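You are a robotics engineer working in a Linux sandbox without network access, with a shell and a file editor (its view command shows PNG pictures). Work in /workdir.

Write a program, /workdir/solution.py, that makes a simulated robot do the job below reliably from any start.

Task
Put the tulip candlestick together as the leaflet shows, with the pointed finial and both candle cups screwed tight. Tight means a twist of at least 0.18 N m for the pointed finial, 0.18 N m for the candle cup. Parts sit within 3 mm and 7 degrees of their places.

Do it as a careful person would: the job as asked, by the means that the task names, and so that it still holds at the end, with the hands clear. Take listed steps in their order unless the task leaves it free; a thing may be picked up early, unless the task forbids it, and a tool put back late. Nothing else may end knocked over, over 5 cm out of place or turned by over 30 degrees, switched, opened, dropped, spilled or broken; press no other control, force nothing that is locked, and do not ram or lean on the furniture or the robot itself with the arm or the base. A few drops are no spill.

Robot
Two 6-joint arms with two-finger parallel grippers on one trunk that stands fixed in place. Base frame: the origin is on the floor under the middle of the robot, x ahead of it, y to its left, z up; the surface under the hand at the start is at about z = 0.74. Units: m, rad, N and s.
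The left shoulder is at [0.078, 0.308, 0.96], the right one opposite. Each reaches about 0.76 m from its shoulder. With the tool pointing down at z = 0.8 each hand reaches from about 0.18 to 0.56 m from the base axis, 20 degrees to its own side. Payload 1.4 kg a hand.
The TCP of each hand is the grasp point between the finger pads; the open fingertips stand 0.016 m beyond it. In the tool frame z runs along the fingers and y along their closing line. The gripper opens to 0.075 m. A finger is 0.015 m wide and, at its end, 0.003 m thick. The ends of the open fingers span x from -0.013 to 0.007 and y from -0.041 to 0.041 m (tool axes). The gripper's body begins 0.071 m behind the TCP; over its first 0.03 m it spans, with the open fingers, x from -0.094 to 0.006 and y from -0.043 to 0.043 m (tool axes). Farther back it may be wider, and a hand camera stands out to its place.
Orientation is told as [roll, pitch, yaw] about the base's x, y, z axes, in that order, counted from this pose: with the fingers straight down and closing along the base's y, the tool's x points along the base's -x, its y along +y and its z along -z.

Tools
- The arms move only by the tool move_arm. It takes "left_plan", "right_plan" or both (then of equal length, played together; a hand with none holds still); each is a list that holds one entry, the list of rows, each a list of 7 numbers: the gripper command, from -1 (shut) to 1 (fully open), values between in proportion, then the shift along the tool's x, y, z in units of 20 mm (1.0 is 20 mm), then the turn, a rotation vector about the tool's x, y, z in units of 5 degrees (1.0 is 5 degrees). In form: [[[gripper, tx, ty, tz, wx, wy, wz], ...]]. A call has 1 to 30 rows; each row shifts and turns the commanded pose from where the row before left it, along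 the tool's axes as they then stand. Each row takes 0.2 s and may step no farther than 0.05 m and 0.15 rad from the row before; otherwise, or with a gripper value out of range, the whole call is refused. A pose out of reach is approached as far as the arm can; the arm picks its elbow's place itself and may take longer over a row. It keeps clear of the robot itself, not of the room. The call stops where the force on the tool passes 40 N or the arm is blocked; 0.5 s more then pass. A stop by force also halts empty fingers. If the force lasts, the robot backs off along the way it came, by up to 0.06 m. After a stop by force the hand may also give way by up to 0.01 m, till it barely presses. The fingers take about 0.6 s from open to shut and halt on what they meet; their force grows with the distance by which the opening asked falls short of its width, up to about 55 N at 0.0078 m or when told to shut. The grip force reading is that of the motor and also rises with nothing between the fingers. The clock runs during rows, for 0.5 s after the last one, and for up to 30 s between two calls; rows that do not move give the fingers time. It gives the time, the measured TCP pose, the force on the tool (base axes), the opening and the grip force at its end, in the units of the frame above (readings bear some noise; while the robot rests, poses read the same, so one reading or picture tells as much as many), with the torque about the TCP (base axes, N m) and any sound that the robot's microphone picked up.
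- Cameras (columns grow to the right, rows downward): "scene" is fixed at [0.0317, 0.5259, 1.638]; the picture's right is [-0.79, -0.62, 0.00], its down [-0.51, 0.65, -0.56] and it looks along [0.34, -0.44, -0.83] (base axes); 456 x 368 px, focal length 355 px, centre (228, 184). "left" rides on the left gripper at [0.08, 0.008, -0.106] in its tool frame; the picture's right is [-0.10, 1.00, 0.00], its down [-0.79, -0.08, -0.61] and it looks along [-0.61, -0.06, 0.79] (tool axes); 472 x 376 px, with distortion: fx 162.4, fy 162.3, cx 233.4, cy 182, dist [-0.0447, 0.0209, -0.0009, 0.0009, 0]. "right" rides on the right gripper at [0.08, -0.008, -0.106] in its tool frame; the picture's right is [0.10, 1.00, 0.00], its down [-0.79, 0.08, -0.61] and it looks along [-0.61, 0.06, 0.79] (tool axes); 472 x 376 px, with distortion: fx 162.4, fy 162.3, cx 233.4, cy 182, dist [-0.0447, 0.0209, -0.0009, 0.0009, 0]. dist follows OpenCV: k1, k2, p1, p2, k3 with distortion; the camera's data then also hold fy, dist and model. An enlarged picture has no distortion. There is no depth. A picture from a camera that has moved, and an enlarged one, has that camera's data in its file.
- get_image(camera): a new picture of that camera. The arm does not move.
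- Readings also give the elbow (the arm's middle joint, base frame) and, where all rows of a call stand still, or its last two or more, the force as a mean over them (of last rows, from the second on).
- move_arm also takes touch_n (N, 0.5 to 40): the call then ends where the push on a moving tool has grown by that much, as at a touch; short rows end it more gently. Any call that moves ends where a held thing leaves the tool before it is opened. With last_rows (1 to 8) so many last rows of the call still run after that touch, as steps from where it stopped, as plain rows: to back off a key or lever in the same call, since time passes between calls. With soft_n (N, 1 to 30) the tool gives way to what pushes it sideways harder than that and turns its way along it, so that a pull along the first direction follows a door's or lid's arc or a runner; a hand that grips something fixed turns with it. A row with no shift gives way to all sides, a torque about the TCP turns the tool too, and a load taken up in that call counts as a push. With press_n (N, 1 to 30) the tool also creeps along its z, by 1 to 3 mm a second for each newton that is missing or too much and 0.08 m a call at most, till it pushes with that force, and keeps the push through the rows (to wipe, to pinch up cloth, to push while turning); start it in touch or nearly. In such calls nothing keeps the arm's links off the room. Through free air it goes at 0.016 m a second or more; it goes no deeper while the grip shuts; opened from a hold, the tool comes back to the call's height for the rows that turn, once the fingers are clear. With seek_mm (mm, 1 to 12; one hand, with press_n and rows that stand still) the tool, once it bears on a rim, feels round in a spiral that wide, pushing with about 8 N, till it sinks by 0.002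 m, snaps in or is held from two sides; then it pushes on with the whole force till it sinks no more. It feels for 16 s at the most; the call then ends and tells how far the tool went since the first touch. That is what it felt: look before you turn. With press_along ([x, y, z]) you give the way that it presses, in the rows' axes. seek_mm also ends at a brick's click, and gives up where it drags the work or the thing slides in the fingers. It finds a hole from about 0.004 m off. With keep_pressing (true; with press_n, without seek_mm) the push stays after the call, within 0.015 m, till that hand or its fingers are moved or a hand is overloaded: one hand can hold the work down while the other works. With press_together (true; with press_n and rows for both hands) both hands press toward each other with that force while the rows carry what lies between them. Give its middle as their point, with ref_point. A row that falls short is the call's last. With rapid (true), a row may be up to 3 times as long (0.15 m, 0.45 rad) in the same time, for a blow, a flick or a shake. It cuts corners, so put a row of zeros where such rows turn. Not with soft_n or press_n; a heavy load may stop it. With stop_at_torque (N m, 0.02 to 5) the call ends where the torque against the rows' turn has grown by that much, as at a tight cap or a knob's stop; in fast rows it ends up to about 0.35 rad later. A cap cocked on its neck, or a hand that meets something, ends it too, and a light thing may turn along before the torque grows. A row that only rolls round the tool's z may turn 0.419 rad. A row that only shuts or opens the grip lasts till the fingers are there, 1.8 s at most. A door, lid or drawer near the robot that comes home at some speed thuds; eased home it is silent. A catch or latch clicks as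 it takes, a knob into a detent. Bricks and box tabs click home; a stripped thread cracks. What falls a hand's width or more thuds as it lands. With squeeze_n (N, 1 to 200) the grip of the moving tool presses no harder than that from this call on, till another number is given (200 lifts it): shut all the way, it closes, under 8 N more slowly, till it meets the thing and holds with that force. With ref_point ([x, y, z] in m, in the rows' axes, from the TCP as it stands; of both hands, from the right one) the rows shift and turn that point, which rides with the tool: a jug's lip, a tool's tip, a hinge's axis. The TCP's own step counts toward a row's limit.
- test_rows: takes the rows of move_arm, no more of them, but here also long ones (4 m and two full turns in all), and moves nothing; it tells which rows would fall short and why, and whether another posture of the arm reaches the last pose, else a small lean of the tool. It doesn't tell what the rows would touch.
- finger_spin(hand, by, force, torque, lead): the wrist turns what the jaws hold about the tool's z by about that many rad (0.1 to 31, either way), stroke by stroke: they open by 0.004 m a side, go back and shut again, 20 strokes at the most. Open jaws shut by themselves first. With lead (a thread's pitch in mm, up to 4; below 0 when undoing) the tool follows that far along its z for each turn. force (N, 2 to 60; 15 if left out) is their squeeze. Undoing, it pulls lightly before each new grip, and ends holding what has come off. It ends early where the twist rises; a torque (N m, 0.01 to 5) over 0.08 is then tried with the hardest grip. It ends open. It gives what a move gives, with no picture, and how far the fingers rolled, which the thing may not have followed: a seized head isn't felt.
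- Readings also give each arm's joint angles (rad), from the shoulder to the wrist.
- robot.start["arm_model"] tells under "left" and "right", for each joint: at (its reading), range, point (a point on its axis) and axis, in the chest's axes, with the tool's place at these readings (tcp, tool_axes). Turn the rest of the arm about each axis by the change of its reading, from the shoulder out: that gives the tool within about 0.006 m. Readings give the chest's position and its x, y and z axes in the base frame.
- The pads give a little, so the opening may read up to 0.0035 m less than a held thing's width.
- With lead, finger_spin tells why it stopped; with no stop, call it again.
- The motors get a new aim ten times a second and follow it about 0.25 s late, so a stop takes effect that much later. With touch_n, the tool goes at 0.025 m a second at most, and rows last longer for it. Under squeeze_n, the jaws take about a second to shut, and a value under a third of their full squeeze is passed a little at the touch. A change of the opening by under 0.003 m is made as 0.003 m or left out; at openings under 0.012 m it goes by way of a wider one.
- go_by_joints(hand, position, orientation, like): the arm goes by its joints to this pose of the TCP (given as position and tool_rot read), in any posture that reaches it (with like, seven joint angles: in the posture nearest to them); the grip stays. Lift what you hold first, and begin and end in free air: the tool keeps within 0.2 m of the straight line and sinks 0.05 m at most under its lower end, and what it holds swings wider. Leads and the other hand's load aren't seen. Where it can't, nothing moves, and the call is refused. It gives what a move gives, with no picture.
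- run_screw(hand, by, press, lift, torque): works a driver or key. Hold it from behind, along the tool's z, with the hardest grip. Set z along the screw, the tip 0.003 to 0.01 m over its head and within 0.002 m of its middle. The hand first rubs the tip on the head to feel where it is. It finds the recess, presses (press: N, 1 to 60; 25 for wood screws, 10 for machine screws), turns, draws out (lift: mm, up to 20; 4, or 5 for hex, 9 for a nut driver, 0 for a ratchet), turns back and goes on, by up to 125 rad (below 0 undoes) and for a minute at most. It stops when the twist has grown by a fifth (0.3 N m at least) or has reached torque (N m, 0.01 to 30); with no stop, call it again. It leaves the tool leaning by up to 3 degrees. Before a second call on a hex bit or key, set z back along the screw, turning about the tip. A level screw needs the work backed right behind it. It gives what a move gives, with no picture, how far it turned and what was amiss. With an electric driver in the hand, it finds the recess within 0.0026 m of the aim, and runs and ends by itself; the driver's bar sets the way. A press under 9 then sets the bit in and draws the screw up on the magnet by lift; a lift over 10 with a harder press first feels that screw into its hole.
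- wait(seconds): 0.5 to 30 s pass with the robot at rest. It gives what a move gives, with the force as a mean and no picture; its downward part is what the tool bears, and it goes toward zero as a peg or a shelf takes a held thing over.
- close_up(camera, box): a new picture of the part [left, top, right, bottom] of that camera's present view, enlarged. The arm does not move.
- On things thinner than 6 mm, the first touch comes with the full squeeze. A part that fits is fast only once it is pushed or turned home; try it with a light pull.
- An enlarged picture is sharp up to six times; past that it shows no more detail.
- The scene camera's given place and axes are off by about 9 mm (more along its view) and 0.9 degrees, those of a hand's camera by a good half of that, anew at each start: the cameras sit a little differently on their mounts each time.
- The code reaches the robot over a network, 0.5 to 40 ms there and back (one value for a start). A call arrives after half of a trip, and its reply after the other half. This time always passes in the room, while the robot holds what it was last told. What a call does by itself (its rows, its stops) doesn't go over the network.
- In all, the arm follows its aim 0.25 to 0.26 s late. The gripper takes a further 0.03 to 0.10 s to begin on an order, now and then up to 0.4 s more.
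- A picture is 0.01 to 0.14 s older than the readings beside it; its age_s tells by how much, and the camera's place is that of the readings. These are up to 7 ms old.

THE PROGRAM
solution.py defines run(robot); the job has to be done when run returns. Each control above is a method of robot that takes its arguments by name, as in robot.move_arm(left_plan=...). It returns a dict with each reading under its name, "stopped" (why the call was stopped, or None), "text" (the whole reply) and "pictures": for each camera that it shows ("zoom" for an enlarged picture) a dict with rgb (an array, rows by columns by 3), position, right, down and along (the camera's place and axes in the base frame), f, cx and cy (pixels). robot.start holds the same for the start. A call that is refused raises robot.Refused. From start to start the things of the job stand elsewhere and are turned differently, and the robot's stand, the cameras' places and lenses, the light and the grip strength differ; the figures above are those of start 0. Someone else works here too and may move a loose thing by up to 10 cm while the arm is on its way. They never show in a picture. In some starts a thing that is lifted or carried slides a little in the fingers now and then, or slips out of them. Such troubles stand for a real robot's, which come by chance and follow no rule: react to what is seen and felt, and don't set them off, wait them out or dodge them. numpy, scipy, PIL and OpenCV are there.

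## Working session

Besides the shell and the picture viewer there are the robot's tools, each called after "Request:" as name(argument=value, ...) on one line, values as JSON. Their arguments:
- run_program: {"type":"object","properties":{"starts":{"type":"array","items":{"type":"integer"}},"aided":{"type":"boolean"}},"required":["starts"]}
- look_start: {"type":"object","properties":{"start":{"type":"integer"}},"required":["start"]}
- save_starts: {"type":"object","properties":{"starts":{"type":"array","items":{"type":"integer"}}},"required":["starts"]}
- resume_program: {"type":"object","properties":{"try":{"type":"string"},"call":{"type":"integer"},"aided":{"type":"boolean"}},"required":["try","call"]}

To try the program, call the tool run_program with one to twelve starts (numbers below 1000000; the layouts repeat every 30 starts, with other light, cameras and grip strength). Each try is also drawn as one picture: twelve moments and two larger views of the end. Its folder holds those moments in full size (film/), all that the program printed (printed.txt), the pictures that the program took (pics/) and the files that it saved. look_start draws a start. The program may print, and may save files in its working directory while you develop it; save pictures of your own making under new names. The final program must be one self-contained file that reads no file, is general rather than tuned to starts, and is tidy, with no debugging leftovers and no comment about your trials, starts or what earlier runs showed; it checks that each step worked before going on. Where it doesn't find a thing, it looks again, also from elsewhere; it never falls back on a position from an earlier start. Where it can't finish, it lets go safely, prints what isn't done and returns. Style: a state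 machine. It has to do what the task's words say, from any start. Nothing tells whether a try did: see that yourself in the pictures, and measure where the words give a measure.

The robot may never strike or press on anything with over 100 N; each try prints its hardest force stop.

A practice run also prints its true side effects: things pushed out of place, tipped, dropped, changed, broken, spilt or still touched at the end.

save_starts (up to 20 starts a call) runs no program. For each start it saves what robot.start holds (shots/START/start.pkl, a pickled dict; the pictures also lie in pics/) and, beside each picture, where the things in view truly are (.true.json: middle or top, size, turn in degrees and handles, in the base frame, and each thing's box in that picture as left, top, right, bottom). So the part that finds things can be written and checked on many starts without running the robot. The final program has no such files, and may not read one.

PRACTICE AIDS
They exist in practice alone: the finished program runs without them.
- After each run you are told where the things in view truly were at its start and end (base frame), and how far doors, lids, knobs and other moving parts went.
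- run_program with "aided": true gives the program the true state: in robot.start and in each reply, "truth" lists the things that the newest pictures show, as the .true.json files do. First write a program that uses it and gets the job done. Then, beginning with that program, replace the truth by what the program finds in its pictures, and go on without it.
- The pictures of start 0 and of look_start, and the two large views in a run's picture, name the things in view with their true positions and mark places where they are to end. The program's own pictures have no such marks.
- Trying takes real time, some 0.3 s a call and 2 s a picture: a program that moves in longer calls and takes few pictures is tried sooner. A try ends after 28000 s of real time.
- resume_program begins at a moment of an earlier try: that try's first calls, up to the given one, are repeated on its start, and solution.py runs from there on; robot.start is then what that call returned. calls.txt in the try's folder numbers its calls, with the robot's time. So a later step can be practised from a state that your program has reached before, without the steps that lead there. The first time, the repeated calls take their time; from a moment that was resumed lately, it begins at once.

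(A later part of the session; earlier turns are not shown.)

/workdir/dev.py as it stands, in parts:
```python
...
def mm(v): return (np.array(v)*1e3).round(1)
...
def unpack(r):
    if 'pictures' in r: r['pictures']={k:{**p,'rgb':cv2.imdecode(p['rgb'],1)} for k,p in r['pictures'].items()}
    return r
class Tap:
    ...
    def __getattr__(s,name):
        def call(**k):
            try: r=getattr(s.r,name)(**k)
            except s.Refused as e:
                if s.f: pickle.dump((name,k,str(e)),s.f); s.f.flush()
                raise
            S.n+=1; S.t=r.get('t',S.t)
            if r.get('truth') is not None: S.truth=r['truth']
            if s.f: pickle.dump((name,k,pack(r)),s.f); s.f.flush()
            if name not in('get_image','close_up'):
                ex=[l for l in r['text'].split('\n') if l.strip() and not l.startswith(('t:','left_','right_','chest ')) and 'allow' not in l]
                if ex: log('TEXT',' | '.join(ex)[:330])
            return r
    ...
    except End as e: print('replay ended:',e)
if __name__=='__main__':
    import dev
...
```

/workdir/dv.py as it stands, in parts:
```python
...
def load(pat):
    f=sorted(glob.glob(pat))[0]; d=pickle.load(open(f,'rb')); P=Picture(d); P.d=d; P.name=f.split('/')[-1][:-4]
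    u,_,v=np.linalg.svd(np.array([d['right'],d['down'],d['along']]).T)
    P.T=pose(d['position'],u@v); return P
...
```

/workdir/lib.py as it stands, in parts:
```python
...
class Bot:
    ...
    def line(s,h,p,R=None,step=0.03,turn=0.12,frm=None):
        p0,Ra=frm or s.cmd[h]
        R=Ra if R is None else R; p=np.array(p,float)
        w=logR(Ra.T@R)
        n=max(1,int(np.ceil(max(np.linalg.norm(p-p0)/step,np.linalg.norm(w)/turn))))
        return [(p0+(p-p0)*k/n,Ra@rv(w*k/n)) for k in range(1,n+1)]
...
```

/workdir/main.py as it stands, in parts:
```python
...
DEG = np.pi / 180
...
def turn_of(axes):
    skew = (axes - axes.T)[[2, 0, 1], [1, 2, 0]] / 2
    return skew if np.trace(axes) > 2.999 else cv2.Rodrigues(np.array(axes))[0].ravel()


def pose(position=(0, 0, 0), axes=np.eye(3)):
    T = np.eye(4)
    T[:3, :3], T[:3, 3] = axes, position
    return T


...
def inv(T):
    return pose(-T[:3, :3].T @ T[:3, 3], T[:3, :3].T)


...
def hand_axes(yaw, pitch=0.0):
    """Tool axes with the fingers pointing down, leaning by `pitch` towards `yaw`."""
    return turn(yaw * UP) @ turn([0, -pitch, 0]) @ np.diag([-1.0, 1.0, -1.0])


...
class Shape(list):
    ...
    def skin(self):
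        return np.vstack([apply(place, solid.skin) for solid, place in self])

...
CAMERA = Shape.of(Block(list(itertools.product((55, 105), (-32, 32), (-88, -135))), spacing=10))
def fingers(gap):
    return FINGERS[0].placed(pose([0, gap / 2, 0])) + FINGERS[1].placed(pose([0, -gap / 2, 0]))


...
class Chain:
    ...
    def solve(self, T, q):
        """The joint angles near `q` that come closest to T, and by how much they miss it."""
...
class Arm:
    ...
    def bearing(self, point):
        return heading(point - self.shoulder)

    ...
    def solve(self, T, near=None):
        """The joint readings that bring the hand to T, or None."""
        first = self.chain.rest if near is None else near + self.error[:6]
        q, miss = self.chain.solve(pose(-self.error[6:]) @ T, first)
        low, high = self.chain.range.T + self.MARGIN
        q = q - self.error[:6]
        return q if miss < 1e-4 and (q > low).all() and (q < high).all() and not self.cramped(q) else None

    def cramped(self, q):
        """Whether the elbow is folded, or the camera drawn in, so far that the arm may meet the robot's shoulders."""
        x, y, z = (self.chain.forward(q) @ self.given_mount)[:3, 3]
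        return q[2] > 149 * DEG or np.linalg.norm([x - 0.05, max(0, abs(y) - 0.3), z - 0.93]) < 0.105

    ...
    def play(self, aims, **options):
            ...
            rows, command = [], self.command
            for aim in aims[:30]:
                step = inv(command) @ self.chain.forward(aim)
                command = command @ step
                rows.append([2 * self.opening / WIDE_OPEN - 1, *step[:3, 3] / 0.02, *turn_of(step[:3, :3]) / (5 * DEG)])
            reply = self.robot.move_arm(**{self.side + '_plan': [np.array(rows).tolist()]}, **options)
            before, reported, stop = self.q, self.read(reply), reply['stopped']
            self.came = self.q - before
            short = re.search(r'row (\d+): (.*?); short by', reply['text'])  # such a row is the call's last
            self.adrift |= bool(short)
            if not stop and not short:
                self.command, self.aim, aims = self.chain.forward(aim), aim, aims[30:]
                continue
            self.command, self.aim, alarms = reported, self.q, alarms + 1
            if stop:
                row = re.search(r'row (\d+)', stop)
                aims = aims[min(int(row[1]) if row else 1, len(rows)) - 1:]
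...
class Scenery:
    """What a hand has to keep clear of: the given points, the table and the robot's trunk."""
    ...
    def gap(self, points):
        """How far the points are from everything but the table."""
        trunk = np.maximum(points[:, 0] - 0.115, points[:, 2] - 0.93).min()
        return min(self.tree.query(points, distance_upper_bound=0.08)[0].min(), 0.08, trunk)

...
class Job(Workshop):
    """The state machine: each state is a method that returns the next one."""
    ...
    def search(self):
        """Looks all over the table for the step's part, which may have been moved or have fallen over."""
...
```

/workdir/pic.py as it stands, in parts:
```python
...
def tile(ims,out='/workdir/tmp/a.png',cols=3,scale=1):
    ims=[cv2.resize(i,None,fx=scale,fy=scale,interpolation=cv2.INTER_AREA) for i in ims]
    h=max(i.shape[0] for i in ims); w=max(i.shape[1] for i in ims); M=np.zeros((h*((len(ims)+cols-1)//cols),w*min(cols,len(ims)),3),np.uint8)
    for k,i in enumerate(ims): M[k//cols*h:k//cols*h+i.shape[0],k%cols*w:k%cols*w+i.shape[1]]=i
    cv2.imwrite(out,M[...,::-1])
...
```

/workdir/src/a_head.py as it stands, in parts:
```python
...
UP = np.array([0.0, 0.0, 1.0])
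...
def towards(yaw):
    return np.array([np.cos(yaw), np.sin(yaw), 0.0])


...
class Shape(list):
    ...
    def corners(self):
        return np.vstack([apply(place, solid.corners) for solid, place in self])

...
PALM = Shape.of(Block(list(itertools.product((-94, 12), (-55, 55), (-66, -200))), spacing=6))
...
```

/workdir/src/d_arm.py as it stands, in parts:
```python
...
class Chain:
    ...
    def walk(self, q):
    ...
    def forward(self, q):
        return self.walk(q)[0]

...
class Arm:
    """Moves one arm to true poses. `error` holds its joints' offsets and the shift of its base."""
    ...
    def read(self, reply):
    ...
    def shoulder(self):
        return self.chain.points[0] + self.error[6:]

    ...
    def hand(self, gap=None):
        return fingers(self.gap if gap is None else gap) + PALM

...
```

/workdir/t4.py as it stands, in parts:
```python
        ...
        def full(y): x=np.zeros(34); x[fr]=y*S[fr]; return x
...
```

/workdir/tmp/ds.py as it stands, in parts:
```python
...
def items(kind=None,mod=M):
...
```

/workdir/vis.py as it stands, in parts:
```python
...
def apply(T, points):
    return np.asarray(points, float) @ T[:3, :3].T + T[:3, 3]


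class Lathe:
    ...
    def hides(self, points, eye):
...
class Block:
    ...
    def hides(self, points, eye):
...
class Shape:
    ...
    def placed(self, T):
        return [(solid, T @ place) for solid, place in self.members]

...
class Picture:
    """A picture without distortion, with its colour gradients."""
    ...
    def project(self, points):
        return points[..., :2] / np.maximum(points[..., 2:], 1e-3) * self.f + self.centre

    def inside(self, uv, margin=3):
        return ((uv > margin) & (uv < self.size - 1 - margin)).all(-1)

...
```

```bash
cd /workdir; cat src/e_find.py
```

```text
# ---------------------------------------------------------------- finding things

GRID = np.array([[(x, y, 0) for y in np.arange(-0.62, 0.62, 0.005)] for x in np.arange(0.14, 0.7, 0.005)])
SPOTS = GRID.reshape(-1, 3)
ANY_TILT = tuple(range(0, 181, 15))
BENCH = np.array([0.355, 0, 0])   # where both hands reach all of the candlestick from above


def spots_near(point, reach):
    return SPOTS[np.hypot(*(SPOTS - point).T[:2]) < reach]


def stances(kind, tilts):
    """Poses in which a part rests on the origin, at the given tilts in degrees."""
    poses = []
    for tilt in tilts:
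        symmetric = tilt % 180 == 0
        yaws = [0] if kind.round and symmetric else range(0, 180 if symmetric else 360, 15 if kind.round else 10)
        poses += [kind.resting(turn(yaw * DEG * UP) @ turn([tilt * DEG, 0, 0]), np.zeros(3)) for yaw in yaws]
    return poses


def likely_poses(view, kind, spots, most, known=Shape(), tilts=(0,)):
    """Poses on the table at which the kind's colour fills its shape, the best first."""
    picture, options = view.pictures[0], stances(kind, tilts)
    size = int(5 * min(kind.radius, kind.height) * picture.f / 0.35)
    unknown = cv2.dilate(view.cover(picture, known + view.gripper.placed(view.T)), np.ones((5, 5))) == 0
    on_table = cv2.blur(0.8 * picture.mask('green') + picture.mask('tray'), (size, size))
    contrast = picture.mask(kind.colour) * unknown * on_table
    spots = spots + TRAY * UP
    uv = view.pixels(picture, spots + kind.middle / 2)
    spots = spots[picture.inside(uv) & (picture.sample(cv2.dilate(contrast, np.ones((15, 15))), uv[None])[0] > 0.05)]
    if not len(spots):
        return []
    scores, found = [], []
    for stance in options:
        core = apply(stance, kind.core)
        if kind.colour == 'white':  # wax looks white only where the light falls on it from above
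            core = core[core[:, 2] > core[:, 2].max() - 8 * MM]
        scores.append(picture.sample(contrast, view.pixels(picture, spots[:, None] + core)).mean(1))
    best, which = np.max(scores, axis=0), np.argmax(scores, axis=0)
    while len(found) < most and best.max() > 0.08:
        i = best.argmax()
        found.append(pose(spots[i]) @ options[which[i]])
        best[np.linalg.norm(spots - spots[i], axis=1) < np.clip(kind.radius, 25 * MM, 45 * MM)] = 0
    return found


def ground(view, kind, point):
    """The spot under `point`, on the cloth or on a tray."""
    picture = view.pictures[0]
    ring = [*point[:2], TRAY] + (kind.radius + 8 * MM) * np.array([towards(a) for a in np.arange(24) * 15 * DEG])
    greener = picture.sample(picture.mask('green') - picture.mask('tray'), view.pixels(picture, ring)[None])
    return np.array([*point[:2], TABLE if kind is FOOT or greener.mean() > 0 else TRAY])


def examine(view, kind, T, reach, screens, tilts=()):
    """Fits a part that rests near the pose T, or there at any of the tilts. Its `score` tells how well it fits."""
    middle, fallen = apply(T, kind.middle), tilt_of(T) > 4 * DEG
    spot = ground(view, kind, middle)
    if tilts:
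        starts, spread = [pose(spot) @ stance for stance in stances(kind, tilts)], (6, 2.5, 5, 8)
    elif fallen or T[2, 3] > TRAY + 15 * MM:
        starts, spread = [T], (4, 2, 3, 4)
    else:
        yaws = [0] if kind.round else [-6, -2, 2, 6]
        starts = [upright(spot, heading(T[:3, 0]) + yaw * DEG) for yaw in yaws]
        spread = 6, 1.5, 0.7, FIXED if kind.round else 5
    body = best_fit(kind.shape, starts, spread, view, reach, screens, level=True)
    if not tilts:
        unmoved = fit([Body(kind.shape, T, *spread)], [view], screens, FINE)
        body = unmoved if unmoved.support > body.support + 0.05 else body
    match, shown = view.colour_match(body.solids(), kind.colour)
    body.score = (body.support + 0.25 * min(match, 0.6) - 0.1) * (shown > 0.3 and body.count > 60)
    return body


def bare_spots(view):
    """Spots on the cloth or on a tray with nothing near them."""
    picture, found = view.pictures[0], []
    free = view.cover(picture, view.gripper.placed(view.T)) == 0
    for colour, height in (('green', TABLE), ('tray', TRAY)):
        mask = cv2.blur(picture.mask(colour) * free, (5, 5))
        bare = picture.sample(mask, view.pixels(picture, GRID + height * UP)) > 0.5
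        room = cv2.distanceTransform(np.pad(bare, 1).astype(np.uint8), cv2.DIST_L2, 5)[1:-1, 1:-1]
        found.append(GRID[room > 9] + height * UP)
    return np.vstack(found)


def rim_spots(view):
    """Points on top of the trays' rims."""
    picture = view.pictures[0]
    free = view.cover(picture, view.gripper.placed(view.T)) == 0
    uv = view.pixels(picture, GRID + (TRAY + RIM / 2) * UP)
    plans = [picture.sample(picture.mask(colour) * free, uv) for colour in ('green', 'tray')]
    cloth, tray = [cv2.morphologyEx(plan, cv2.MORPH_OPEN, np.ones((5, 5))) > 0.5 for plan in plans]
    near = np.linalg.norm((GRID - view.T[:3, 3])[..., :2], axis=2) < 0.35
    return GRID[near & tray & (cv2.dilate(cloth.astype(np.uint8), np.ones((5, 5))) > 0)] + (TRAY + RIM) * UP


def work_spot(view, foot):
    """The place for the foot: on bare cloth, as near as may be to where both hands work well."""
    picture = view.pictures[0]
    bare = np.maximum(picture.mask('green'), cv2.dilate(view.cover(picture, STEM.placed(foot)), np.ones((9, 9))))
    spots = spots_near(BENCH, 0.09) + TABLE * UP
    disc = np.array([r * towards(a) for r in (0.03, 0.06, 0.074, 0.082) for a in np.arange(36) * 10 * DEG])
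    taken = 1 - picture.sample(cv2.blur(bare, (3, 3)), view.pixels(picture, spots[:, None] + disc)).mean(1)
    return spots[(np.hypot(*((spots - BENCH) * [1, 0.5, 0]).T[:2]) + 0.5 * taken).argmin()]


class Sighting(NamedTuple):
    """The foot as one arm's camera saw it."""
    arm: Arm
    q: np.ndarray   # the arm's joint readings
    T: np.ndarray   # the foot's pose in the camera
    place: int      # the same for all sightings between which the foot was not moved
    view: View

    def camera(self, error=None):
        return self.arm.true(self.q, error) @ self.arm.mount


def calibrate(arms, sightings):
    """The arms' errors and the foot's places with which all sightings of it agree best, and each sighting's misfit."""
    spread = np.array([3 * DEG] * 6 + [20 * MM] * 3)
    marks = np.array([[0, 0, 0], [0, 0, FOOT.height]])
    guesses = {seen.place: (seen.camera() @ seen.T)[:2, 3] for seen in sightings}

    def unpack(x):
        errors = {arm: x[9 * i:9 * i + 9] * spread for i, arm in enumerate(arms)}
        shifts = 0.02 * x[18:].reshape(-1, 2)
        return errors, {place: np.append(guesses[place] + shift, TABLE) for place, shift in zip(guesses, shifts)}

    def misfits(x):
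        errors, places = unpack(x)
        rows = []
        for seen in sightings:
            points = apply(seen.T, marks)
            miss = apply(inv(seen.camera(errors[seen.arm])), places[seen.place] + marks) - points
            rows.append((miss - 0.5 * unit(points) * (miss * unit(points)).sum(1, keepdims=True)).ravel() / (0.7 * MM))
        return np.array(rows)

    def residuals(x):
        rows = misfits(x)
        return np.concatenate([(rows / (1 + (rows ** 2).mean(1, keepdims=True) / 4) ** 0.25).ravel(), x[:18]])

    x = least_squares(residuals, np.zeros(18 + 2 * len(guesses)), method='lm').x
    return *unpack(x), np.sqrt((misfits(x) ** 2).mean(1))


def key_yaw(sightings):
    """The direction of the key on the stem, above all as the hand that is to bring the cross-arm sees it."""
    def key(seen, yaw, spread, passes):
        view = View(seen.camera(), seen.view.pictures, seen.view.gripper)
        T = view.T @ seen.T
        body = Body(KEY, T @ upright([0, 0, 0], yaw - heading(T[:3, 0])), 0.25, 0.25, FIXED, spread)
        return fit([body], [view], STEM.placed(T), passes)

    rough = max(np.arange(36) * 5 * DEG,
                key=lambda yaw: sum(key(seen, yaw, FIXED, FINE[-1:]).support for seen in sightings))
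    fine = [key(seen, rough, 4, FINE[-2:] * 2).T for seen in sightings if seen.arm.side == ARM.side]
    return rough + np.median([wrap(heading(T[:3, 0]) - rough) for T in fine])
```

```bash
cd /workdir; cat > t10.py <<'P'
import pickle,sys,re,glob
from dev import *
d='runs/049_start72'
f=open(d+'/rec.pkl','rb'); start=unpack(pickle.load(f)[2])
class R: pass
r=R(); r.start=start
arms={s:Arm(r,s) for s in('left','right')}
n=0; last=None
while True:
    try: name,k,rep=pickle.load(f)
    except EOFError: break
    if isinstance(rep,str): print(n,name,'REFUSED',rep[:100]); continue
    n+=1
    if 'would meet' in rep['text']:
        s='left' if 'left_plan' in k else 'right'; a=arms[s]; a.read(rep)
        if last is not None and n-last==1: last=n; continue
        last=n
        T=a.chain.forward(a.q); P=apply(T,PALM.corners()); C=(T@a.given_mount)[:3,3]; J=a.chain.walk(a.q)[2]
        print(n,s,'tcp',mm(T[:3,3]),'z',(T[:3,2]*100).round(),'x',(T[:3,0]*100).round(),'cam',mm(C),'q',np.degrees(a.q).round(),'\n    elbow',mm(J[2]),'wrist',mm(J[3]),mm(J[4]),mm(J[5]),re.search(r'row \d+: .*?rad',rep['text'])[0][:80])
P
python3 t10.py; grep -h 'would meet' runs/*/log.txt | grep TEXT | wc -l; grep -l 'would meet' runs/*/log.txt runs/*/printed.txt | tr '\n' ' '
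```

```text
608 left tcp [197.3 105.3 803.7] z [-58. -33. -74.] x [-63. -40.  67.] cam [204.5 115.4 935.6] q [ 25.  37. 122.  48.  57.  48.] 
    elbow [ 221.7  224.3 1171.2] wrist [352.1 163.4 964.1] [353.2 163.  880.2] [301.  166.1 872. ] row 30: the arm would meet the robot's body; short by 0.004 m and 0.0 rad
634 left tcp [208.7 105.8 862. ] z [ -6.  -8. -99.] x [-23.  97.  -6.] cam [204.  193.  961.7] q [ 53.   8. 124.  47.  84. -24.] 
    elbow [  93.4  255.8 1221.7] wrist [ 228.    77.8 1104.3] [ 253.1   44.8 1031.3] [227.1  73.5 995.2] row 10: the arm would meet the robot's body; short by 0.025 m and 0.122 rad
703 left tcp [205.8 109.  866.8] z [ -1. -11. -99.] x [-28.  96. -10.] cam [192.3 198.1 963.9] q [ 53.   4. 127.  45.  86. -20.] 
    elbow [  82.3  269.9 1223.5] wrist [ 216.9   89.1 1110.3] [ 243.9   53.  1039.5] [ 219.9   80.8 1001.4] row 9: the arm would meet the robot's body; short by 0.008 m and 0.035 rad
724 left tcp [206.  109.1 865.3] z [  -1.  -10. -100.] x [-27.  96.  -9.] cam [192.4 197.2 963.3] q [ 54.   4. 127.  45.  86. -20.] 
    elbow [  83.4  268.  1223.4] wrist [ 216.4   87.  1108.6] [ 242.9   51.  1037.6] [219.3  79.4 999.7] row 9: the arm would meet the robot's body; short by 0.005 m and 0.035 rad
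745 left tcp [206.  109.5 867.5] z [ -2. -10. -99.] x [-28.  96.  -9.] cam [192.9 198.1 965.1] q [ 53.   4. 126.  46.  86. -20.] 
    elbow [  82.9  269.2 1223.5] wrist [ 217.8   88.3 1110.9] [ 244.5   52.5 1039.8] [ 220.4   80.6 1001.9] row 9: the arm would meet the robot's body; short by 0.007 m and 0.035 rad
766 left tcp [208.4 106.1 860.5] z [ -7.  -8. -99.] x [-24.  97.  -6.] cam [204.1 193.6 959.9] q [ 53.   8. 124.  47.  84. -24.] 
    elbow [  93.9  255.5 1221.7] wrist [ 228.9   78.7 1102.7] [ 254.1   45.9 1029.7] [227.7  74.3 993.7] row 10: the arm would meet the robot's body; short by 0.025 m and 0.122 rad
787 left tcp [209.  106.3 861.4] z [  -6.   -8. -100.] x [-23.  97.  -6.] cam [204.6 193.4 961.1] q [ 53.   8. 124.  47.  85. -24.] 
    elbow [  93.3  255.9 1221.7] wrist [ 227.8   78.1 1103.7] [ 252.9   45.2 1030.7] [227.   73.9 994.6] row 10: the arm would meet the robot's body; short by 0.024 m and 0.122 rad
855 left tcp [205.4 110.1 869. ] z [  -1.  -10. -100.] x [-28.  96.  -9.] cam [191.3 198.5 966.7] q [ 53.   4. 126.  46.  86. -20.] 
    elbow [  81.5  270.8 1223.6] wrist [ 216.2   88.8 1112.4] [ 243.    52.8 1041.5] [ 219.2   81.  1003.5] row 9: the arm would meet the robot's body; short by 0.007 m and 0.035 rad
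876 left tcp [206.  108.1 865.7] z [ -1. -10. -99.] x [-28.  96.  -9.] cam [192.5 196.7 963.3] q [ 54.   4. 126.  45.  86. -20.] 
    elbow [  83.4  268.1 1223.4] wrist [ 216.8   87.  1109.1] [ 243.4   50.9 1038.2] [ 219.7   79.1 1000.2] row 9: the arm would meet the robot's body; short by 0.007 m and 0.035 rad
206
runs/026_start8/log.txt runs/030_start37/log.txt runs/033_start58/log.txt runs/040_start72/log.txt runs/049_start72/log.txt runs/027_start8/printed.txt runs/046_start1057/printed.txt runs/049_start72/printed.txt 
```

```bash
cd /workdir; ls runs/049_start72/ov | grep -E '^0(24[0-4]|31[5-9]|320|58[2-7])'; cat > t11.py <<'P'
import pickle,sys
from dev import *
d=sys.argv[1]; want=[int(x) for x in sys.argv[2:]]
f=open(d+'/rec.pkl','rb'); pickle.load(f); n=0; ims=[]
while n<max(want)+6:
    try: name,k,rep=pickle.load(f)
    except EOFError: break
    if isinstance(rep,str): continue
    n+=1
    if name=='get_image' and any(w<=n<w+6 for w in want):
        p=list(unpack(rep)['pictures'].values())[0]; im=np.ascontiguousarray(p['rgb'][...,::-1]); cv2.putText(im,str(n),(5,20),0,0.7,(0,255,255),2); ims.append(im)
cv2.imwrite('tmp/v.png',np.hstack(ims))
P
python3 t11.py runs/049_start72 238 315 580
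```

```text
0244_exam_ball.jpg
0319_exam_ball.jpg
0320_exam_ball.jpg
0585_exam_ball.jpg
0586_exam_ball.jpg
0587_exam_ball.jpg
```

View /workdir/tmp/v.png

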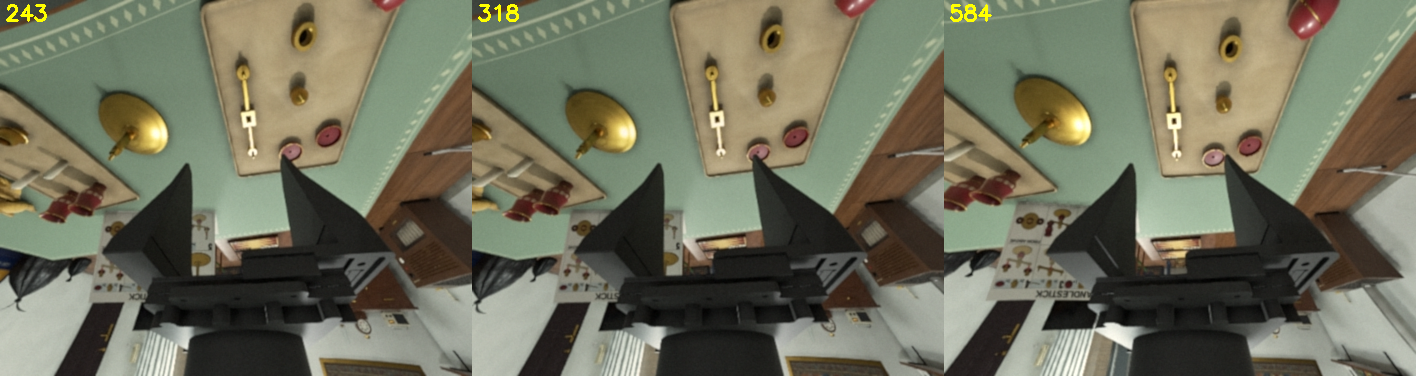

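```bash
cd /workdir; cat > solution.py <<'P'
import sys; sys.path.insert(0,'/workdir')
import pickle, re
from main import *
def run(robot):
    rng=np.random.default_rng(1); out=[]
    a=Arm(robot,'left')
    while len(out)<900:
        y=rng.uniform(-0.15,0.5); z=rng.choice([0.77,0.8,0.85,0.9,0.95,1.0])
        b=a.bearing(np.array([0.22,y,0]))
        R=hand_axes(b+rng.uniform(-120,120)*DEG,rng.uniform(-35,48)*DEG)
        Ts=[pose([x,y,z],R) for x in np.arange(0.33,0.09,-0.01)]
        qs=[]; q=a.chain.rest
        for T in Ts:
            q,miss=a.chain.solve(T,q)
            lo,hi=a.chain.range.T+a.MARGIN
            if miss>1e-4 or (q<lo).any() or (q>hi).any(): break
            qs.append(q)
        if len(qs)<4: continue
        lead=[a.chain.forward(x) for x in np.linspace(a.chain.rest,qs[0],6)[1:-1]]
        rows=[]; c=a.command
        for T in lead+Ts[:len(qs)]:
            s=inv(c)@T; c=T
            rows.append([1.0,*s[:3,3]/0.02,*turn_of(s[:3,:3])/(5*DEG)])
        try: r=robot.test_rows(left_plan=[np.array(rows).tolist()])
        except robot.Refused as e: print('refused',e); out.append(None); continue
        out.append((qs,Ts[:len(qs)],r['text']))
        if len(out)<4: print(len(rows),r['text'][:420])
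    pickle.dump((robot.start['arm_model'],out),open('map.pkl','wb'))
P
```

```text
(no output)
```

Request:
run_program(starts=[72], aided=true)

```text
start 72: the program ran to its end; ended at 38 s after 900 calls; force stops 0; side effects: none; picture: runs/050_start72/film.png
truly, at the start (base frame, m): candlestick foot middle [0.474, 0.073, 0.8], turned -75.0 degrees; red glass ball middle [0.276, 0.458, 0.767], turned -94.0 degrees; brass collar middle [0.269, 0.38, 0.758], turned -94.0 degrees; candlestick arm middle [0.377, 0.273, 0.764], turned -4.0 degrees; drip dish middle [0.465, 0.444, 0.754], turned -94.0 degrees; short candle middle [0.366, -0.225, 0.778], turned -86.0 degrees; tulip shade middle [0.471, -0.218, 0.792], turned -86.0 degrees; drip dish middle [0.488, 0.358, 0.754], turned -94.0 degrees; short candle middle [0.374, -0.337, 0.778], turned -86.0 degrees; tulip shade middle [0.478, -0.329, 0.792], turned -86.0 degrees; pointed finial middle [0.354, 0.373, 0.768], turned -94.0 degrees; candle cup middle [0.276, -0.232, 0.766], turned -86.0 degrees; candle cup middle [0.284, -0.343, 0.766], turned -86.0 degrees; right candlestick tray middle [0.39, -0.28, 0.747], turned -86.0 degrees; left candlestick tray middle [0.383, 0.361, 0.747], turned -94.0 degrees; yellow t-shirt middle [0.401, -0.559, 0.773], its own corners (two of the hem, then the upper outer ends) [[0.337, -0.554, 0.741], [0.375, -0.564, 0.741], [0.426, -0.652, 0.741], [0.351, -0.48, 0.741]], the middle of its top edge [0.498, -0.575, 0.741], 22% lying open
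truly, at the end (base frame, m): candlestick foot middle [0.474, 0.073, 0.8], turned -75.0 degrees; red glass ball middle [0.276, 0.458, 0.767], turned -94.0 degrees; brass collar middle [0.269, 0.38, 0.758], turned -94.0 degrees; candlestick arm middle [0.377, 0.273, 0.764], turned -4.0 degrees; drip dish middle [0.465, 0.444, 0.754], turned -94.0 degrees; short candle middle [0.366, -0.225, 0.778], turned -86.0 degrees; tulip shade middle [0.471, -0.218, 0.792], turned -86.0 degrees; drip dish middle [0.488, 0.358, 0.754], turned -94.0 degrees; short candle middle [0.374, -0.337, 0.778], turned -86.0 degrees; tulip shade middle [0.478, -0.329, 0.792], turned -86.0 degrees; pointed finial middle [0.354, 0.373, 0.768], turned -94.0 degrees; candle cup middle [0.276, -0.232, 0.766], turned -86.0 degrees; candle cup middle [0.284, -0.343, 0.766], turned -86.0 degrees; right candlestick tray middle [0.39, -0.28, 0.747], turned -86.0 degrees; left candlestick tray middle [0.383, 0.361, 0.747], turned -94.0 degrees; yellow t-shirt middle [0.401, -0.559, 0.773], its own corners (two of the hem, then the upper outer ends) [[0.337, -0.554, 0.741], [0.375, -0.564, 0.741], [0.426, -0.652, 0.741], [0.351, -0.48, 0.741]], the middle of its top edge [0.498, -0.575, 0.741], 22% lying open
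28 every row is in reach
28 left hand would fall short: row 23, 24, 25, 26, 27, 28 (row 23: the arm would meet the robot's body; short by 0.01 m and 0.0 rad; no clear posture reaches the last pose from here)
28 left hand would fall short: row 11, 12, 13, 14, 15, 16, 17, 18, 19, 20, 21, 22, 23, 24, 25, 26, 27, 28 (row 11: the arm would meet the robot's body; short by 0.007 m and 0.0 rad; no clear posture reaches the last pose from here)
```

```bash
cd /workdir; cp main.py solution.py; cat > t12.py <<'P'
import pickle,re,collections
from dev import *
f=open('runs/049_start72/rec.pkl','rb'); start=unpack(pickle.load(f)[2])
class R: pass
r=R(); r.start=start; a=Arm(r,'left')
_,out=pickle.load(open('runs/050_start72/map.pkl','rb'))
OK=[];BAD=[]; why=collections.Counter()
for o in out:
    if o is None: continue
    qs,Ts,text=o
    m=re.search(r'row (\d+): (.*?);',text)
    if not m: OK+=list(zip(qs,Ts)); why['ok']+=1; continue
    i=int(m[1])-5; why[m[2]]+=1
    if 'body' not in m[2] or i<0: 
        why['early']+=i<0
        if i>0: OK+=list(zip(qs,Ts))[:i]
        continue
    OK+=list(zip(qs,Ts))[:i]; BAD.append((qs[i],Ts[i]))
if __name__=='__main__':
    print(why,len(OK),len(BAD))
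    bulk=(fingers(0.075)+PALM+CAMERA).skin()
    sc=Scenery()
    g=np.array([sc.gap(apply(T,bulk)) for q,T in BAD]); cr=np.array([a.cramped(q) for q,T in BAD])
    print('cramped',cr.mean(),'gap pct of the rest',np.percentile(g[~cr]*1e3,[0,10,25,50,75,90,100]))
    import matplotlib; matplotlib.use('Agg'); import matplotlib.pyplot as plt
    fig,ax=plt.subplots(2,4,figsize=(16,8))
    pts={'tcp':[0,0,0],'cam':[0.08,0,-0.106],'palm':[-0.04,0,-0.1],'back':[-0.0,0,-0.17]}
    for k,(n,p) in enumerate(pts.items()):
        O=np.array([apply(T,p) for q,T in OK]);B=np.array([apply(T,p) for q,T in BAD])
        ax[0,k].scatter(O[:,1],O[:,0],s=2,c='g'); ax[0,k].scatter(B[:,1],B[:,0],s=6,c='r'); ax[0,k].set_title(n+' y-x')
        ax[1,k].scatter(O[:,0],O[:,2],s=2,c='g'); ax[1,k].scatter(B[:,0],B[:,2],s=6,c='r'); ax[1,k].set_title('x-z')
    plt.tight_layout(); plt.savefig('tmp/v.png',dpi=75)
P
python3 t12.py
```

```text
Counter({"the arm would meet the robot's body": 593, 'ok': 281, 'the arm would meet the other arm': 26, 'early': 0}) 13298 593
cramped 0.42495784148397975 gap pct of the rest [-60.8 -15.    3.6  14.3  30.3  43.   59.3]Traceback (most recent call last):
  File "/workdir/t12.py", line 25, in <module>
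    import matplotlib; matplotlib.use('Agg'); import matplotlib.pyplot as plt
    ^^^^^^^^^^^^^^^^^
ModuleNotFoundError: No module named 'matplotlib'
```

```bash
cd /workdir; cat > t13.py <<'P'
from t12 import *
pts={'tcp':[0,0,0],'cam':[0.08,0,-0.106],'palm':[-0.04,0,-0.1],'back':[-0.0,0,-0.17]}
tiles=[]
for n,p in pts.items():
    O=np.array([apply(T,p) for q,T in OK]);B=np.array([apply(T,p) for q,T in BAD])
    im=np.full((560,380,3),255,np.uint8)
    for k in np.arange(0,0.4,0.05):
        cv2.line(im,(0,int(k*700)),(380,int(k*700)),(220,220,220)); cv2.line(im,(int(k*900),280),(int(k*900),560),(220,220,220))
    for P,c,s in((O,(0,160,0),0),(B,(0,0,255),2)):
        for x,y,z in P:
            if x<0.39: cv2.circle(im,(int((y+0.2)*480),int(x*700)),s,c,-1); cv2.circle(im,(int(x*900),int(560-(z-0.75)*600)),s,c,-1)
    cv2.putText(im,n,(5,20),0,0.7,(0,0,0),2); tiles.append(im)
cv2.imwrite('tmp/v.png',np.hstack(tiles))
P
python3 t13.py
```

```text
(no output)
```

View /workdir/tmp/v.png

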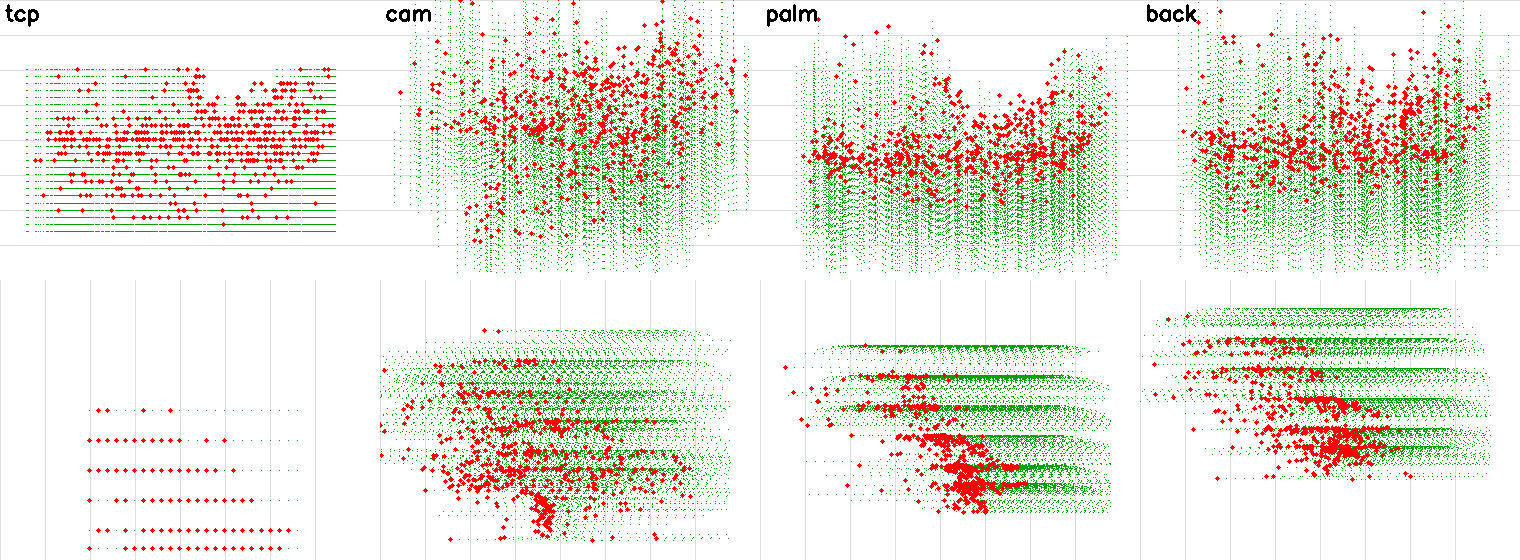

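```bash
cd /workdir; cat > t14.py <<'P'
from t12 import *
from scipy.optimize import minimize
TO=np.array([T for q,T in OK]); TB=np.array([T for q,T in BAD]); QO=np.array([q for q,T in OK]); QB=np.array([q for q,T in BAD])
def clear(x,Ts):
    box=x[:4]; S=x[4:].reshape(-1,3)
    P=np.einsum('nij,kj->nki',Ts[:,:3,:3],np.c_[S[:,0],0*S[:,0],S[:,1]])+Ts[:,None,:3,3]
    d=np.stack([P[...,0]-box[0],np.abs(P[...,1])-box[1],np.abs(P[...,2]-box[2])-box[3]],-1)
    return (np.linalg.norm(d.clip(0),axis=-1)-S[:,2]).min(1)
def res(x): return np.concatenate([2*np.clip(-clear(x,TO),0,None),np.clip(clear(x,TB)+0.002,0,None)])/0.005
rng=np.random.default_rng(0)
for K in (2,3,4,5):
    best=None
    for tr in range(6):
        S0=np.array([[0.08,-0.106,0.05],[-0.05,-0.1,0.1],[0,-0.0,0.06],[0,-0.16,0.06],[-0.03,-0.04,0.07]])[:K]
        x0=np.r_[0.1,0.33,0.85,0.06,S0.ravel()]+rng.normal(0,0.012,4+3*K)
        r=least_squares(res,x0,loss='soft_l1',max_nfev=60,x_scale=0.01)
        if best is None or r.cost<best.cost: best=r
    x=best.x; b=clear(x,TB)*1e3; o=clear(x,TO)*1e3
    print(K,round(best.cost),mm(x[:4]),mm(x[4:]).reshape(-1,3).tolist(),'bad pct',np.percentile(b,[5,50,90,95,99,100]),'ok<0',(o<0).sum(),'ok<-10',(o<-10).sum())
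    if K==4:
        w=np.argsort(-b)[:8]
        for i in w: print('   ',round(b[i]),np.degrees(QB[i]).round(),mm(TB[i][:3,3]))
P
python3 t14.py
```

```text
2 45 [260.4 487.6 877.7 197.3] [[46.5, -54.5, 0.0], [-53.7, -109.6, 0.1]] bad pct [-0.1 -0.1 -0.  -0.  -0.  -0. ] ok<0 9069 ok<-10 0
3 43 [244.5 513.9 840.8 113.4] [[72.9, -35.0, 0.0], [-43.3, -85.0, 0.2], [21.6, 79.5, 0.0]] bad pct [-0.2 -0.2 -0.  -0.  -0.  -0. ] ok<0 7904 ok<-10 0
4 43 [238.9 495.6 774.7 187.9] [[68.6, 25.1, 0.0], [-51.8, -104.5, 0.2], [-8.5, 41.5, 0.0], [45.6, -120.4, 0.0]] bad pct [-0.2 -0.  -0.  -0.  -0.  -0. ] ok<0 8044 ok<-10 0
    0 [-31. -35. 151.  29.  96.   9.] [240. 421. 900.]
    0 [ 84.   7.  92.  80. 113.  86.] [ 120.    -1.7 1000. ]
    0 [  9. -41. 139.  54.  93.   6.] [230.  277.4 950. ]
    0 [ 43. -61. 139.  55.  78. -11.] [ 160.  171. 1000.]
    0 [-26. -50. 148.  41.  72. -20.] [250. 351. 950.]
    0 [ -7. -61. 138.  62. 116.  27.] [ 190.   372.5 1000. ]
    0 [-11. -38. 136.  77.  83. -53.] [160.  333.1 950. ]
    0 [ 61.  15. 118.  32.  67. -56.] [200.  -17.8 850. ]
5 43 [231.8 521.6 844.9  74.8] [[112.3, -3.0, 0.0], [-62.1, -100.1, 0.3], [14.5, 111.0, 0.0], [38.2, -123.3, 0.0], [-28.9, -15.8, 0.1]] bad pct [-0.3 -0.1 -0.  -0.  -0.   0.2] ok<0 7725 ok<-10 0
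```

```bash
cd /workdir; sed -i 's/return (np.linalg.norm(d.clip(0),axis=-1)-S\[:,2\]).min(1)/return (np.linalg.norm(d.clip(0),axis=-1)+d.max(-1).clip(None,0)-S[:,2]).min(1)/' t14.py; sed -i 's/^def res(x).*/def res(x): return np.concatenate([np.clip(0.002-clear(x,TO),0,None),np.clip(clear(x,TB)+0.002,0,None)])\/0.005/' t14.py; python3 t14.py
```

```text
2 1394 [132.1 398.4 834.3  17. ] [[91.1, -131.4, 36.3], [-30.4, -53.4, 97.2]] bad pct [-19.8  -0.7  37.7  60.1  81.3 114.7] ok<0 301 ok<-10 75
3 943 [251.3 499.4 861.7  93.9] [[-5.5, -13.6, -45.9], [-32.2, -135.8, -18.1], [10.1, 69.8, -76.7]] bad pct [-20.7   1.5  19.6  27.7  53.9  70.8] ok<0 273 ok<-10 68
4 394 [404.4 652.4 877.3 188. ] [[-38.3, -88.9, -169.7], [-0.4, -2.7, -164.6], [10.8, 75.5, -187.9], [11.3, -122.9, -175.2]] bad pct [-6.7  1.4  8.6 13.6 39.9 64.1] ok<0 148 ok<-10 8
    64 [-18. -39. 137.  83. 122. -89.] [ 120.   450.6 1000. ]
    64 [ -7. -61. 138.  62. 116.  27.] [ 190.   372.5 1000. ]
    64 [ 43. -61. 139.  55.  78. -11.] [ 160.  171. 1000.]
    61 [100.  27.  76.  83. 117. -79.] [ 110.   -78.6 1000. ]
    52 [-26. -50. 148.  41.  72. -20.] [250. 351. 950.]
    49 [ 84.   7.  92.  80. 113.  86.] [ 120.    -1.7 1000. ]
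    39 [  9. -41. 139.  54.  93.   6.] [230.  277.4 950. ]
    30 [-69.  20. 133.  40.  77.  43.] [190.  455.6 800. ]
5 934 [152.3 418.3 843.2   6.3] [[178.2, -76.9, -5.4], [-35.4, -47.7, 79.8], [16.8, 125.1, 3.5], [78.7, -123.4, 30.5], [-25.6, -50.7, 64.7]] bad pct [-19.9  -0.7  22.5  32.6  69.2  92.6] ok<0 280 ok<-10 45
```

```bash
cd /workdir; cat > t14.py <<'P'
from t12 import *
cO=np.array([a.cramped(q) for q,T in OK]); cB=np.array([a.cramped(q) for q,T in BAD])
TO=np.array([T for q,T in OK])[~cO]; TB=np.array([T for q,T in BAD])[~cB]; QB=np.array([q for q,T in BAD])[~cB]
def clear(x,Ts):
    S=x[3:].reshape(-1,4); C=np.vstack([S[:,:3],S[:,:3]*[1,-1,1]]); rad=np.tile(S[:,3],2)
    P=np.einsum('nij,kj->nki',Ts[:,:3,:3],C)+Ts[:,None,:3,3]
    d=np.stack([P[...,0]-x[0],np.abs(P[...,1])-x[1],P[...,2]-x[2]],-1)
    return (np.linalg.norm(d.clip(0),axis=-1)+d.max(-1).clip(None,0)-rad).min(1)
def res(x): return np.concatenate([np.clip(0.002-clear(x,TO),0,None),np.clip(clear(x,TB)+0.002,0,None)])/0.005
rng=np.random.default_rng(0)
for K in (3,4,5):
    best=None
    for tr in range(10):
        S0=np.array([[0.08,0.01,-0.106,0.05],[-0.07,0.02,-0.09,0.07],[0,0.03,-0.0,0.05],[0,0.01,-0.16,0.06],[-0.03,0.04,-0.06,0.06]])[:K]
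        x0=np.r_[0.11,0.35,0.88,S0.ravel()]+rng.normal(0,0.008,3+4*K)
        lo=np.r_[0.05,0.25,0.8,(S0-0.045).ravel()]; hi=np.r_[0.16,0.5,0.95,(S0+0.045).ravel()]
        r=least_squares(res,x0,loss='soft_l1',max_nfev=60,x_scale=0.01,bounds=(lo,hi))
        if best is None or r.cost<best.cost: best=r
    x=best.x; b=clear(x,TB)*1e3; o=clear(x,TO)*1e3
    print(K,round(best.cost),mm(x[:3]),mm(x[3:]).reshape(-1,4).round().astype(int).tolist(),'bad pct',np.percentile(b,[5,50,90,95,99,100]),'ok<0',(o<0).sum(),'ok<-10',(o<-10).sum(),len(o))
for i in np.argsort(-b)[:8]: print('   ',round(b[i]),np.degrees(QB[i]).round(),mm(TB[i][:3,3]))
P
python3 t14.py
```

```text
3 631 [141.5 413.6 867.2] [[96, 13, -135, 14], [-38, 17, -92, 79], [-2, 36, -1, 33]] bad pct [-13.6  -0.9  50.2  51.2  65.1 101.6] ok<0 123 ok<-10 8 11909
4 631 [141.5 413.6 867.2] [[96, 13, -135, 14], [-38, 17, -92, 79], [-2, 36, -1, 33], [-3, -2, -168, 65]] bad pct [-13.6  -0.9  50.2  51.2  65.1 101.6] ok<0 123 ok<-10 8 11909
5 577 [142.2 415.5 869.1] [[95, 13, -136, 14], [-80, 62, -80, 25], [-2, 37, -1, 31], [5, -2, -143, 49], [-15, 43, -66, 46]] bad pct [-11.2  -1.4  50.3  51.2  64.8 101.6] ok<0 88 ok<-10 1 11909
    102 [ 84.   7.  92.  80. 113.  86.] [ 120.    -1.7 1000. ]
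    101 [-18. -39. 137.  83. 122. -89.] [ 120.   450.6 1000. ]
    100 [100.  27.  76.  83. 117. -79.] [ 110.   -78.6 1000. ]
    68 [-16. -38. 136.  63.  87.  -8.] [200.  337.4 950. ]
    60 [-16. -43. 138.  67.  84. -17.] [180. 331. 950.]
    52 [-15. -38. 138.  84.  55. -97.] [170.  266.7 950. ]
    52 [-45. -53. 141.  78.  64. -62.] [150.  335.6 950. ]
    52 [ 37. -41. 137.  79.  66. -79.] [130.  211.4 950. ]
```

```bash
cd /workdir; sed -n 1,200p src/c_vision.py | grep -nE 'def |class ' ; sed -n '/^class View/,/def sight/p' src/c_vision.py; sed -n '/def inside/,+4p' src/c_vision.py
```

```text
3:class Picture:
7:    def __init__(self, data, balance=(1, 1, 1)):
22:    def project(self, points):
25:    def distorted(self, uv):
29:    def inside(self, uv, margin=3):
33:    def sample(image, uv):
37:    def mask(self, colour):
53:    def edges_across(self, uv, normal, reach):
67:    def edge_maps(self):
82:class Rigid:
85:    def __init__(self, T, side=FIXED, up=FIXED, tilt=FIXED, yaw=FIXED):
89:    def loosen(self, side=FIXED, up=FIXED, tilt=FIXED, yaw=FIXED):
94:class Body(Rigid):
97:    def __init__(self, shape, T, *spread):
101:    def solids(self):
105:class View(Rigid):
108:    def __init__(self, T, pictures, gripper):
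112:    def pixels(self, picture, points):
115:    def sight(self, solids, screens, pictures):
135:    def slide(self, solids, reach, screens=Shape()):
149:    def cover(self, picture, solids):
156:    def colour_match(self, solids, colour):
173:def fit(bodies, views, screens=Shape(), passes=COARSE):
class View(Rigid):
    """Pictures from one camera pose, widest first. `gripper` is the camera's own hand in its frame."""

    def __init__(self, T, pictures, gripper):
        super().__init__(T)
        self.pictures, self.gripper = pictures, gripper

    def pixels(self, picture, points):
        return picture.project(apply(inv(self.T), points))

    def sight(self, solids, screens, pictures):
    def inside(self, uv, margin=3):
        return ((uv > margin) & (uv < self.size - 1 - margin)).all(-1)

    @staticmethod
    def sample(image, uv):
```

```bash
cd /workdir; cat > t15.py <<'P'
import pickle
from dev import *
f=open('runs/049_start72/rec.pkl','rb'); start=unpack(pickle.load(f)[2])
class R: pass
r=R(); r.start=start; a=Arm(r,'left'); pic=Picture(start['pictures']['left'])
G=np.array([[(x,y,0.765) for y in np.arange(-0.2,0.66,0.02)] for x in np.arange(0.14,0.7,0.02)]); P=G.reshape(-1,3)
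def cover(inward,reach,pitch,swing=0,z=1.0):
    yaw=-inward*DEG
    T=pose(a.shoulder*[1,1,0]+reach*towards(yaw)+z*UP,hand_axes(yaw+swing*DEG,pitch*DEG))
    q=a.solve(T)
    if q is None: return None,None
    C=T@a.mount; ok=np.linalg.norm(P-C[:3,3],axis=1)<0.5
    for d in ([0.03,0,0],[-0.03,0,0],[0,0.03,0],[0,-0.03,0]):
        ok&=pic.inside(pic.project(apply(inv(C),P+d)))&(apply(inv(C),P+d)[:,2]>0.1)&~a.hand(0.075).placed(T).hides(P+d,C[:3,3])
    return ok,q
def report(L):
    tot=np.zeros(len(P),int)
    for l in L:
        s=[]
        for d in(-7,0,7):
            c,q=cover(l[0]+d,*l[1:]); s.append(c is not None)
        c,q=cover(*l)
        print(l,s,q is not None and np.degrees(q).round())
        if c is not None: tot+=c
    for x,row in zip(G[:,0,0],tot.reshape(G.shape[:2])): print(f'{x:.2f}',''.join(str(v) if v else '.' for v in row))
    return tot
if __name__=='__main__':
    report(Job.LOOKOUTS)
    want=(np.hypot(*(P-a.shoulder).T[:2])<0.56)&(P[:,0]>0.17)&(P[:,1]>-0.03)&(P[:,1]<0.62)
    tot=sum(cover(*l)[0] for l in Job.LOOKOUTS[:5])
    res=[]
    for l in itertools.product(range(-60,80,10),(0.2,0.24,0.28,0.32,0.36),(-25,-15,-8,0,10),(0,45,-45,90,-90)):
        c,q=cover(*l)
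        if c is not None and q[2]<135*DEG and q[4]<108*DEG and abs(q[5])<100*DEG: res.append((l,c))
    for k in range(3):
        res.sort(key=lambda e:-(e[1]&want&(tot==0)).sum())
        print('left',(want&(tot==0)).sum(),[(l,int((c&want&(tot==0)).sum())) for l,c in res[:5]]); tot=tot+res[0][1]
P
python3 t15.py
```

```text
(10, 0.26, 8) [True, True, True] [ 10.  -0. 100.  73.  90.  -0.]
(45, 0.25, 8) [True, True, True] [ 45.  -2. 102.  73.  90.  -0.]
(0, 0.38, 18) [True, True, True] [-0. 17. 80. 65. 90. -0.]
(35, 0.42, 25) [True, True, True] [35. 19. 78. 57. 90. -0.]
(70, 0.26, 0) [True, True, True] [70.  7. 93. 80. 90. -0.]
(-20, 0.2, -8) [False, False, False] False
0.14 1222222222222222221.........................
0.16 1222222222222222222.........................
0.18 12222222333332222221........................
0.20 12222223333333333222........................
0.22 112222333333333333331.......................
0.24 222221333333333333332211....................
0.26 222223322333333333332221111.................
0.28 2222222233333333333332221111111.............
0.30 12221133323333333333322221111111111.........
0.32 11111233343333333333322221111111111111......
0.34 1112223334433333333332222211111111111111....
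0.36 11112223444433333333332222211111111111111...
0.38 11112223444553333333332222221111111111111...
0.40 11111223445555444444443222222111111111111...
0.42 11111123455554554444444333333322221111111...
0.44 111111134555445454444443333333222222222211..
0.46 1111111234544334554444333333332222222221111.
0.48 11111111232333354554433333233222222222111111
0.50 11111111222222233444333333233222222221111111
0.52 1111111112222223444443333222122222221111111.
0.54 .11111111222222344444443311112222221111111..
0.56 .11111111122222233333333211111222111111111..
0.58 ..111111111222222233333331111121111111111...
0.60 ...1111111112222222222333211111111111111....
0.62 ....11111111122222222222221111111111111.....
0.64 .....111111111222222222222111111111111......
0.66 .......111111112222222222211111111111.......
0.68 .........1111111112222222111111.111.........
left 126 [((-60, 0.2, 10, -90), 126), ((-60, 0.24, 10, -45), 126), ((-60, 0.24, 10, -90), 126), ((-60, 0.28, 0, -45), 126), ((-40, 0.2, 0, -45), 126)]
left 0 [((-60, 0.2, 10, -90), 0), ((-60, 0.24, 10, -45), 0), ((-60, 0.24, 10, -90), 0), ((-60, 0.28, 0, -45), 0), ((-40, 0.2, 0, -45), 0)]
left 0 [((-60, 0.2, 10, -90), 0), ((-60, 0.24, 10, -45), 0), ((-60, 0.24, 10, -90), 0), ((-60, 0.28, 0, -45), 0), ((-40, 0.2, 0, -45), 0)]
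```

```bash
cd /workdir; cat > t16.py <<'P'
from t15 import *
want=(np.hypot(*(P-a.shoulder).T[:2])<0.56)&(P[:,0]>0.17)&(P[:,1]>-0.03)&(P[:,1]<0.62)
tot=sum(cover(*l)[0] for l in Job.LOOKOUTS[:5]); res=[]
for l in itertools.product(range(-60,-10,5),(0.2,0.22,0.24,0.26,0.28),(-8,-4,0,4,8)):
    cs=[cover(l[0]+d,*l[1:]) for d in(-7,0,7)]
    if all(c is not None for c,q in cs): res.append((int((cs[1][0]&want&(tot==0)).sum()),l,np.degrees(cs[1][1]).round().tolist(), np.round(a.shoulder[1]+l[1]*np.sin(-l[0]*DEG),2)))
res.sort(key=lambda e:(-e[0],e[3]))
for e in res[:6]: print(e)
for i in (-45,-40,-35,-30): print(max((e for e in res if e[1][0]==i),key=lambda e:e[0]))
print(np.degrees(a.chain.range))
P
python3 t16.py
```

```text
(125, (-15, 0.2, 0), [-15.0, -6.0, 106.0, 80.0, 90.0, -0.0], np.float64(0.35))
(125, (-15, 0.22, -4), [-15.0, 2.0, 99.0, 83.0, 90.0, -0.0], np.float64(0.36))
(124, (-15, 0.2, -4), [-15.0, -2.0, 103.0, 83.0, 90.0, -0.0], np.float64(0.35))
(123, (-15, 0.2, 4), [-15.0, -10.0, 108.0, 77.0, 90.0, -0.0], np.float64(0.35))
(123, (-15, 0.22, 0), [-15.0, -2.0, 102.0, 80.0, 90.0, -0.0], np.float64(0.36))
(123, (-15, 0.24, -4), [-15.0, 6.0, 94.0, 83.0, 90.0, -0.0], np.float64(0.36))
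(113, (-45, 0.2, 0), [-45.0, -6.0, 106.0, 80.0, 90.0, -0.0], np.float64(0.44))
(108, (-40, 0.2, 8), [-40.0, -13.0, 111.0, 74.0, 90.0, -0.0], np.float64(0.43))
(105, (-35, 0.2, 4), [-35.0, -10.0, 108.0, 77.0, 90.0, -0.0], np.float64(0.41))
(107, (-30, 0.2, 4), [-30.0, -10.0, 108.0, 77.0, 90.0, -0.0], np.float64(0.4))
[[-148.  173.]
 [ -88.  118.]
 [   2.  175.]
 [ -88.   88.]
 [   2.  178.]
 [-118.  118.]]
```

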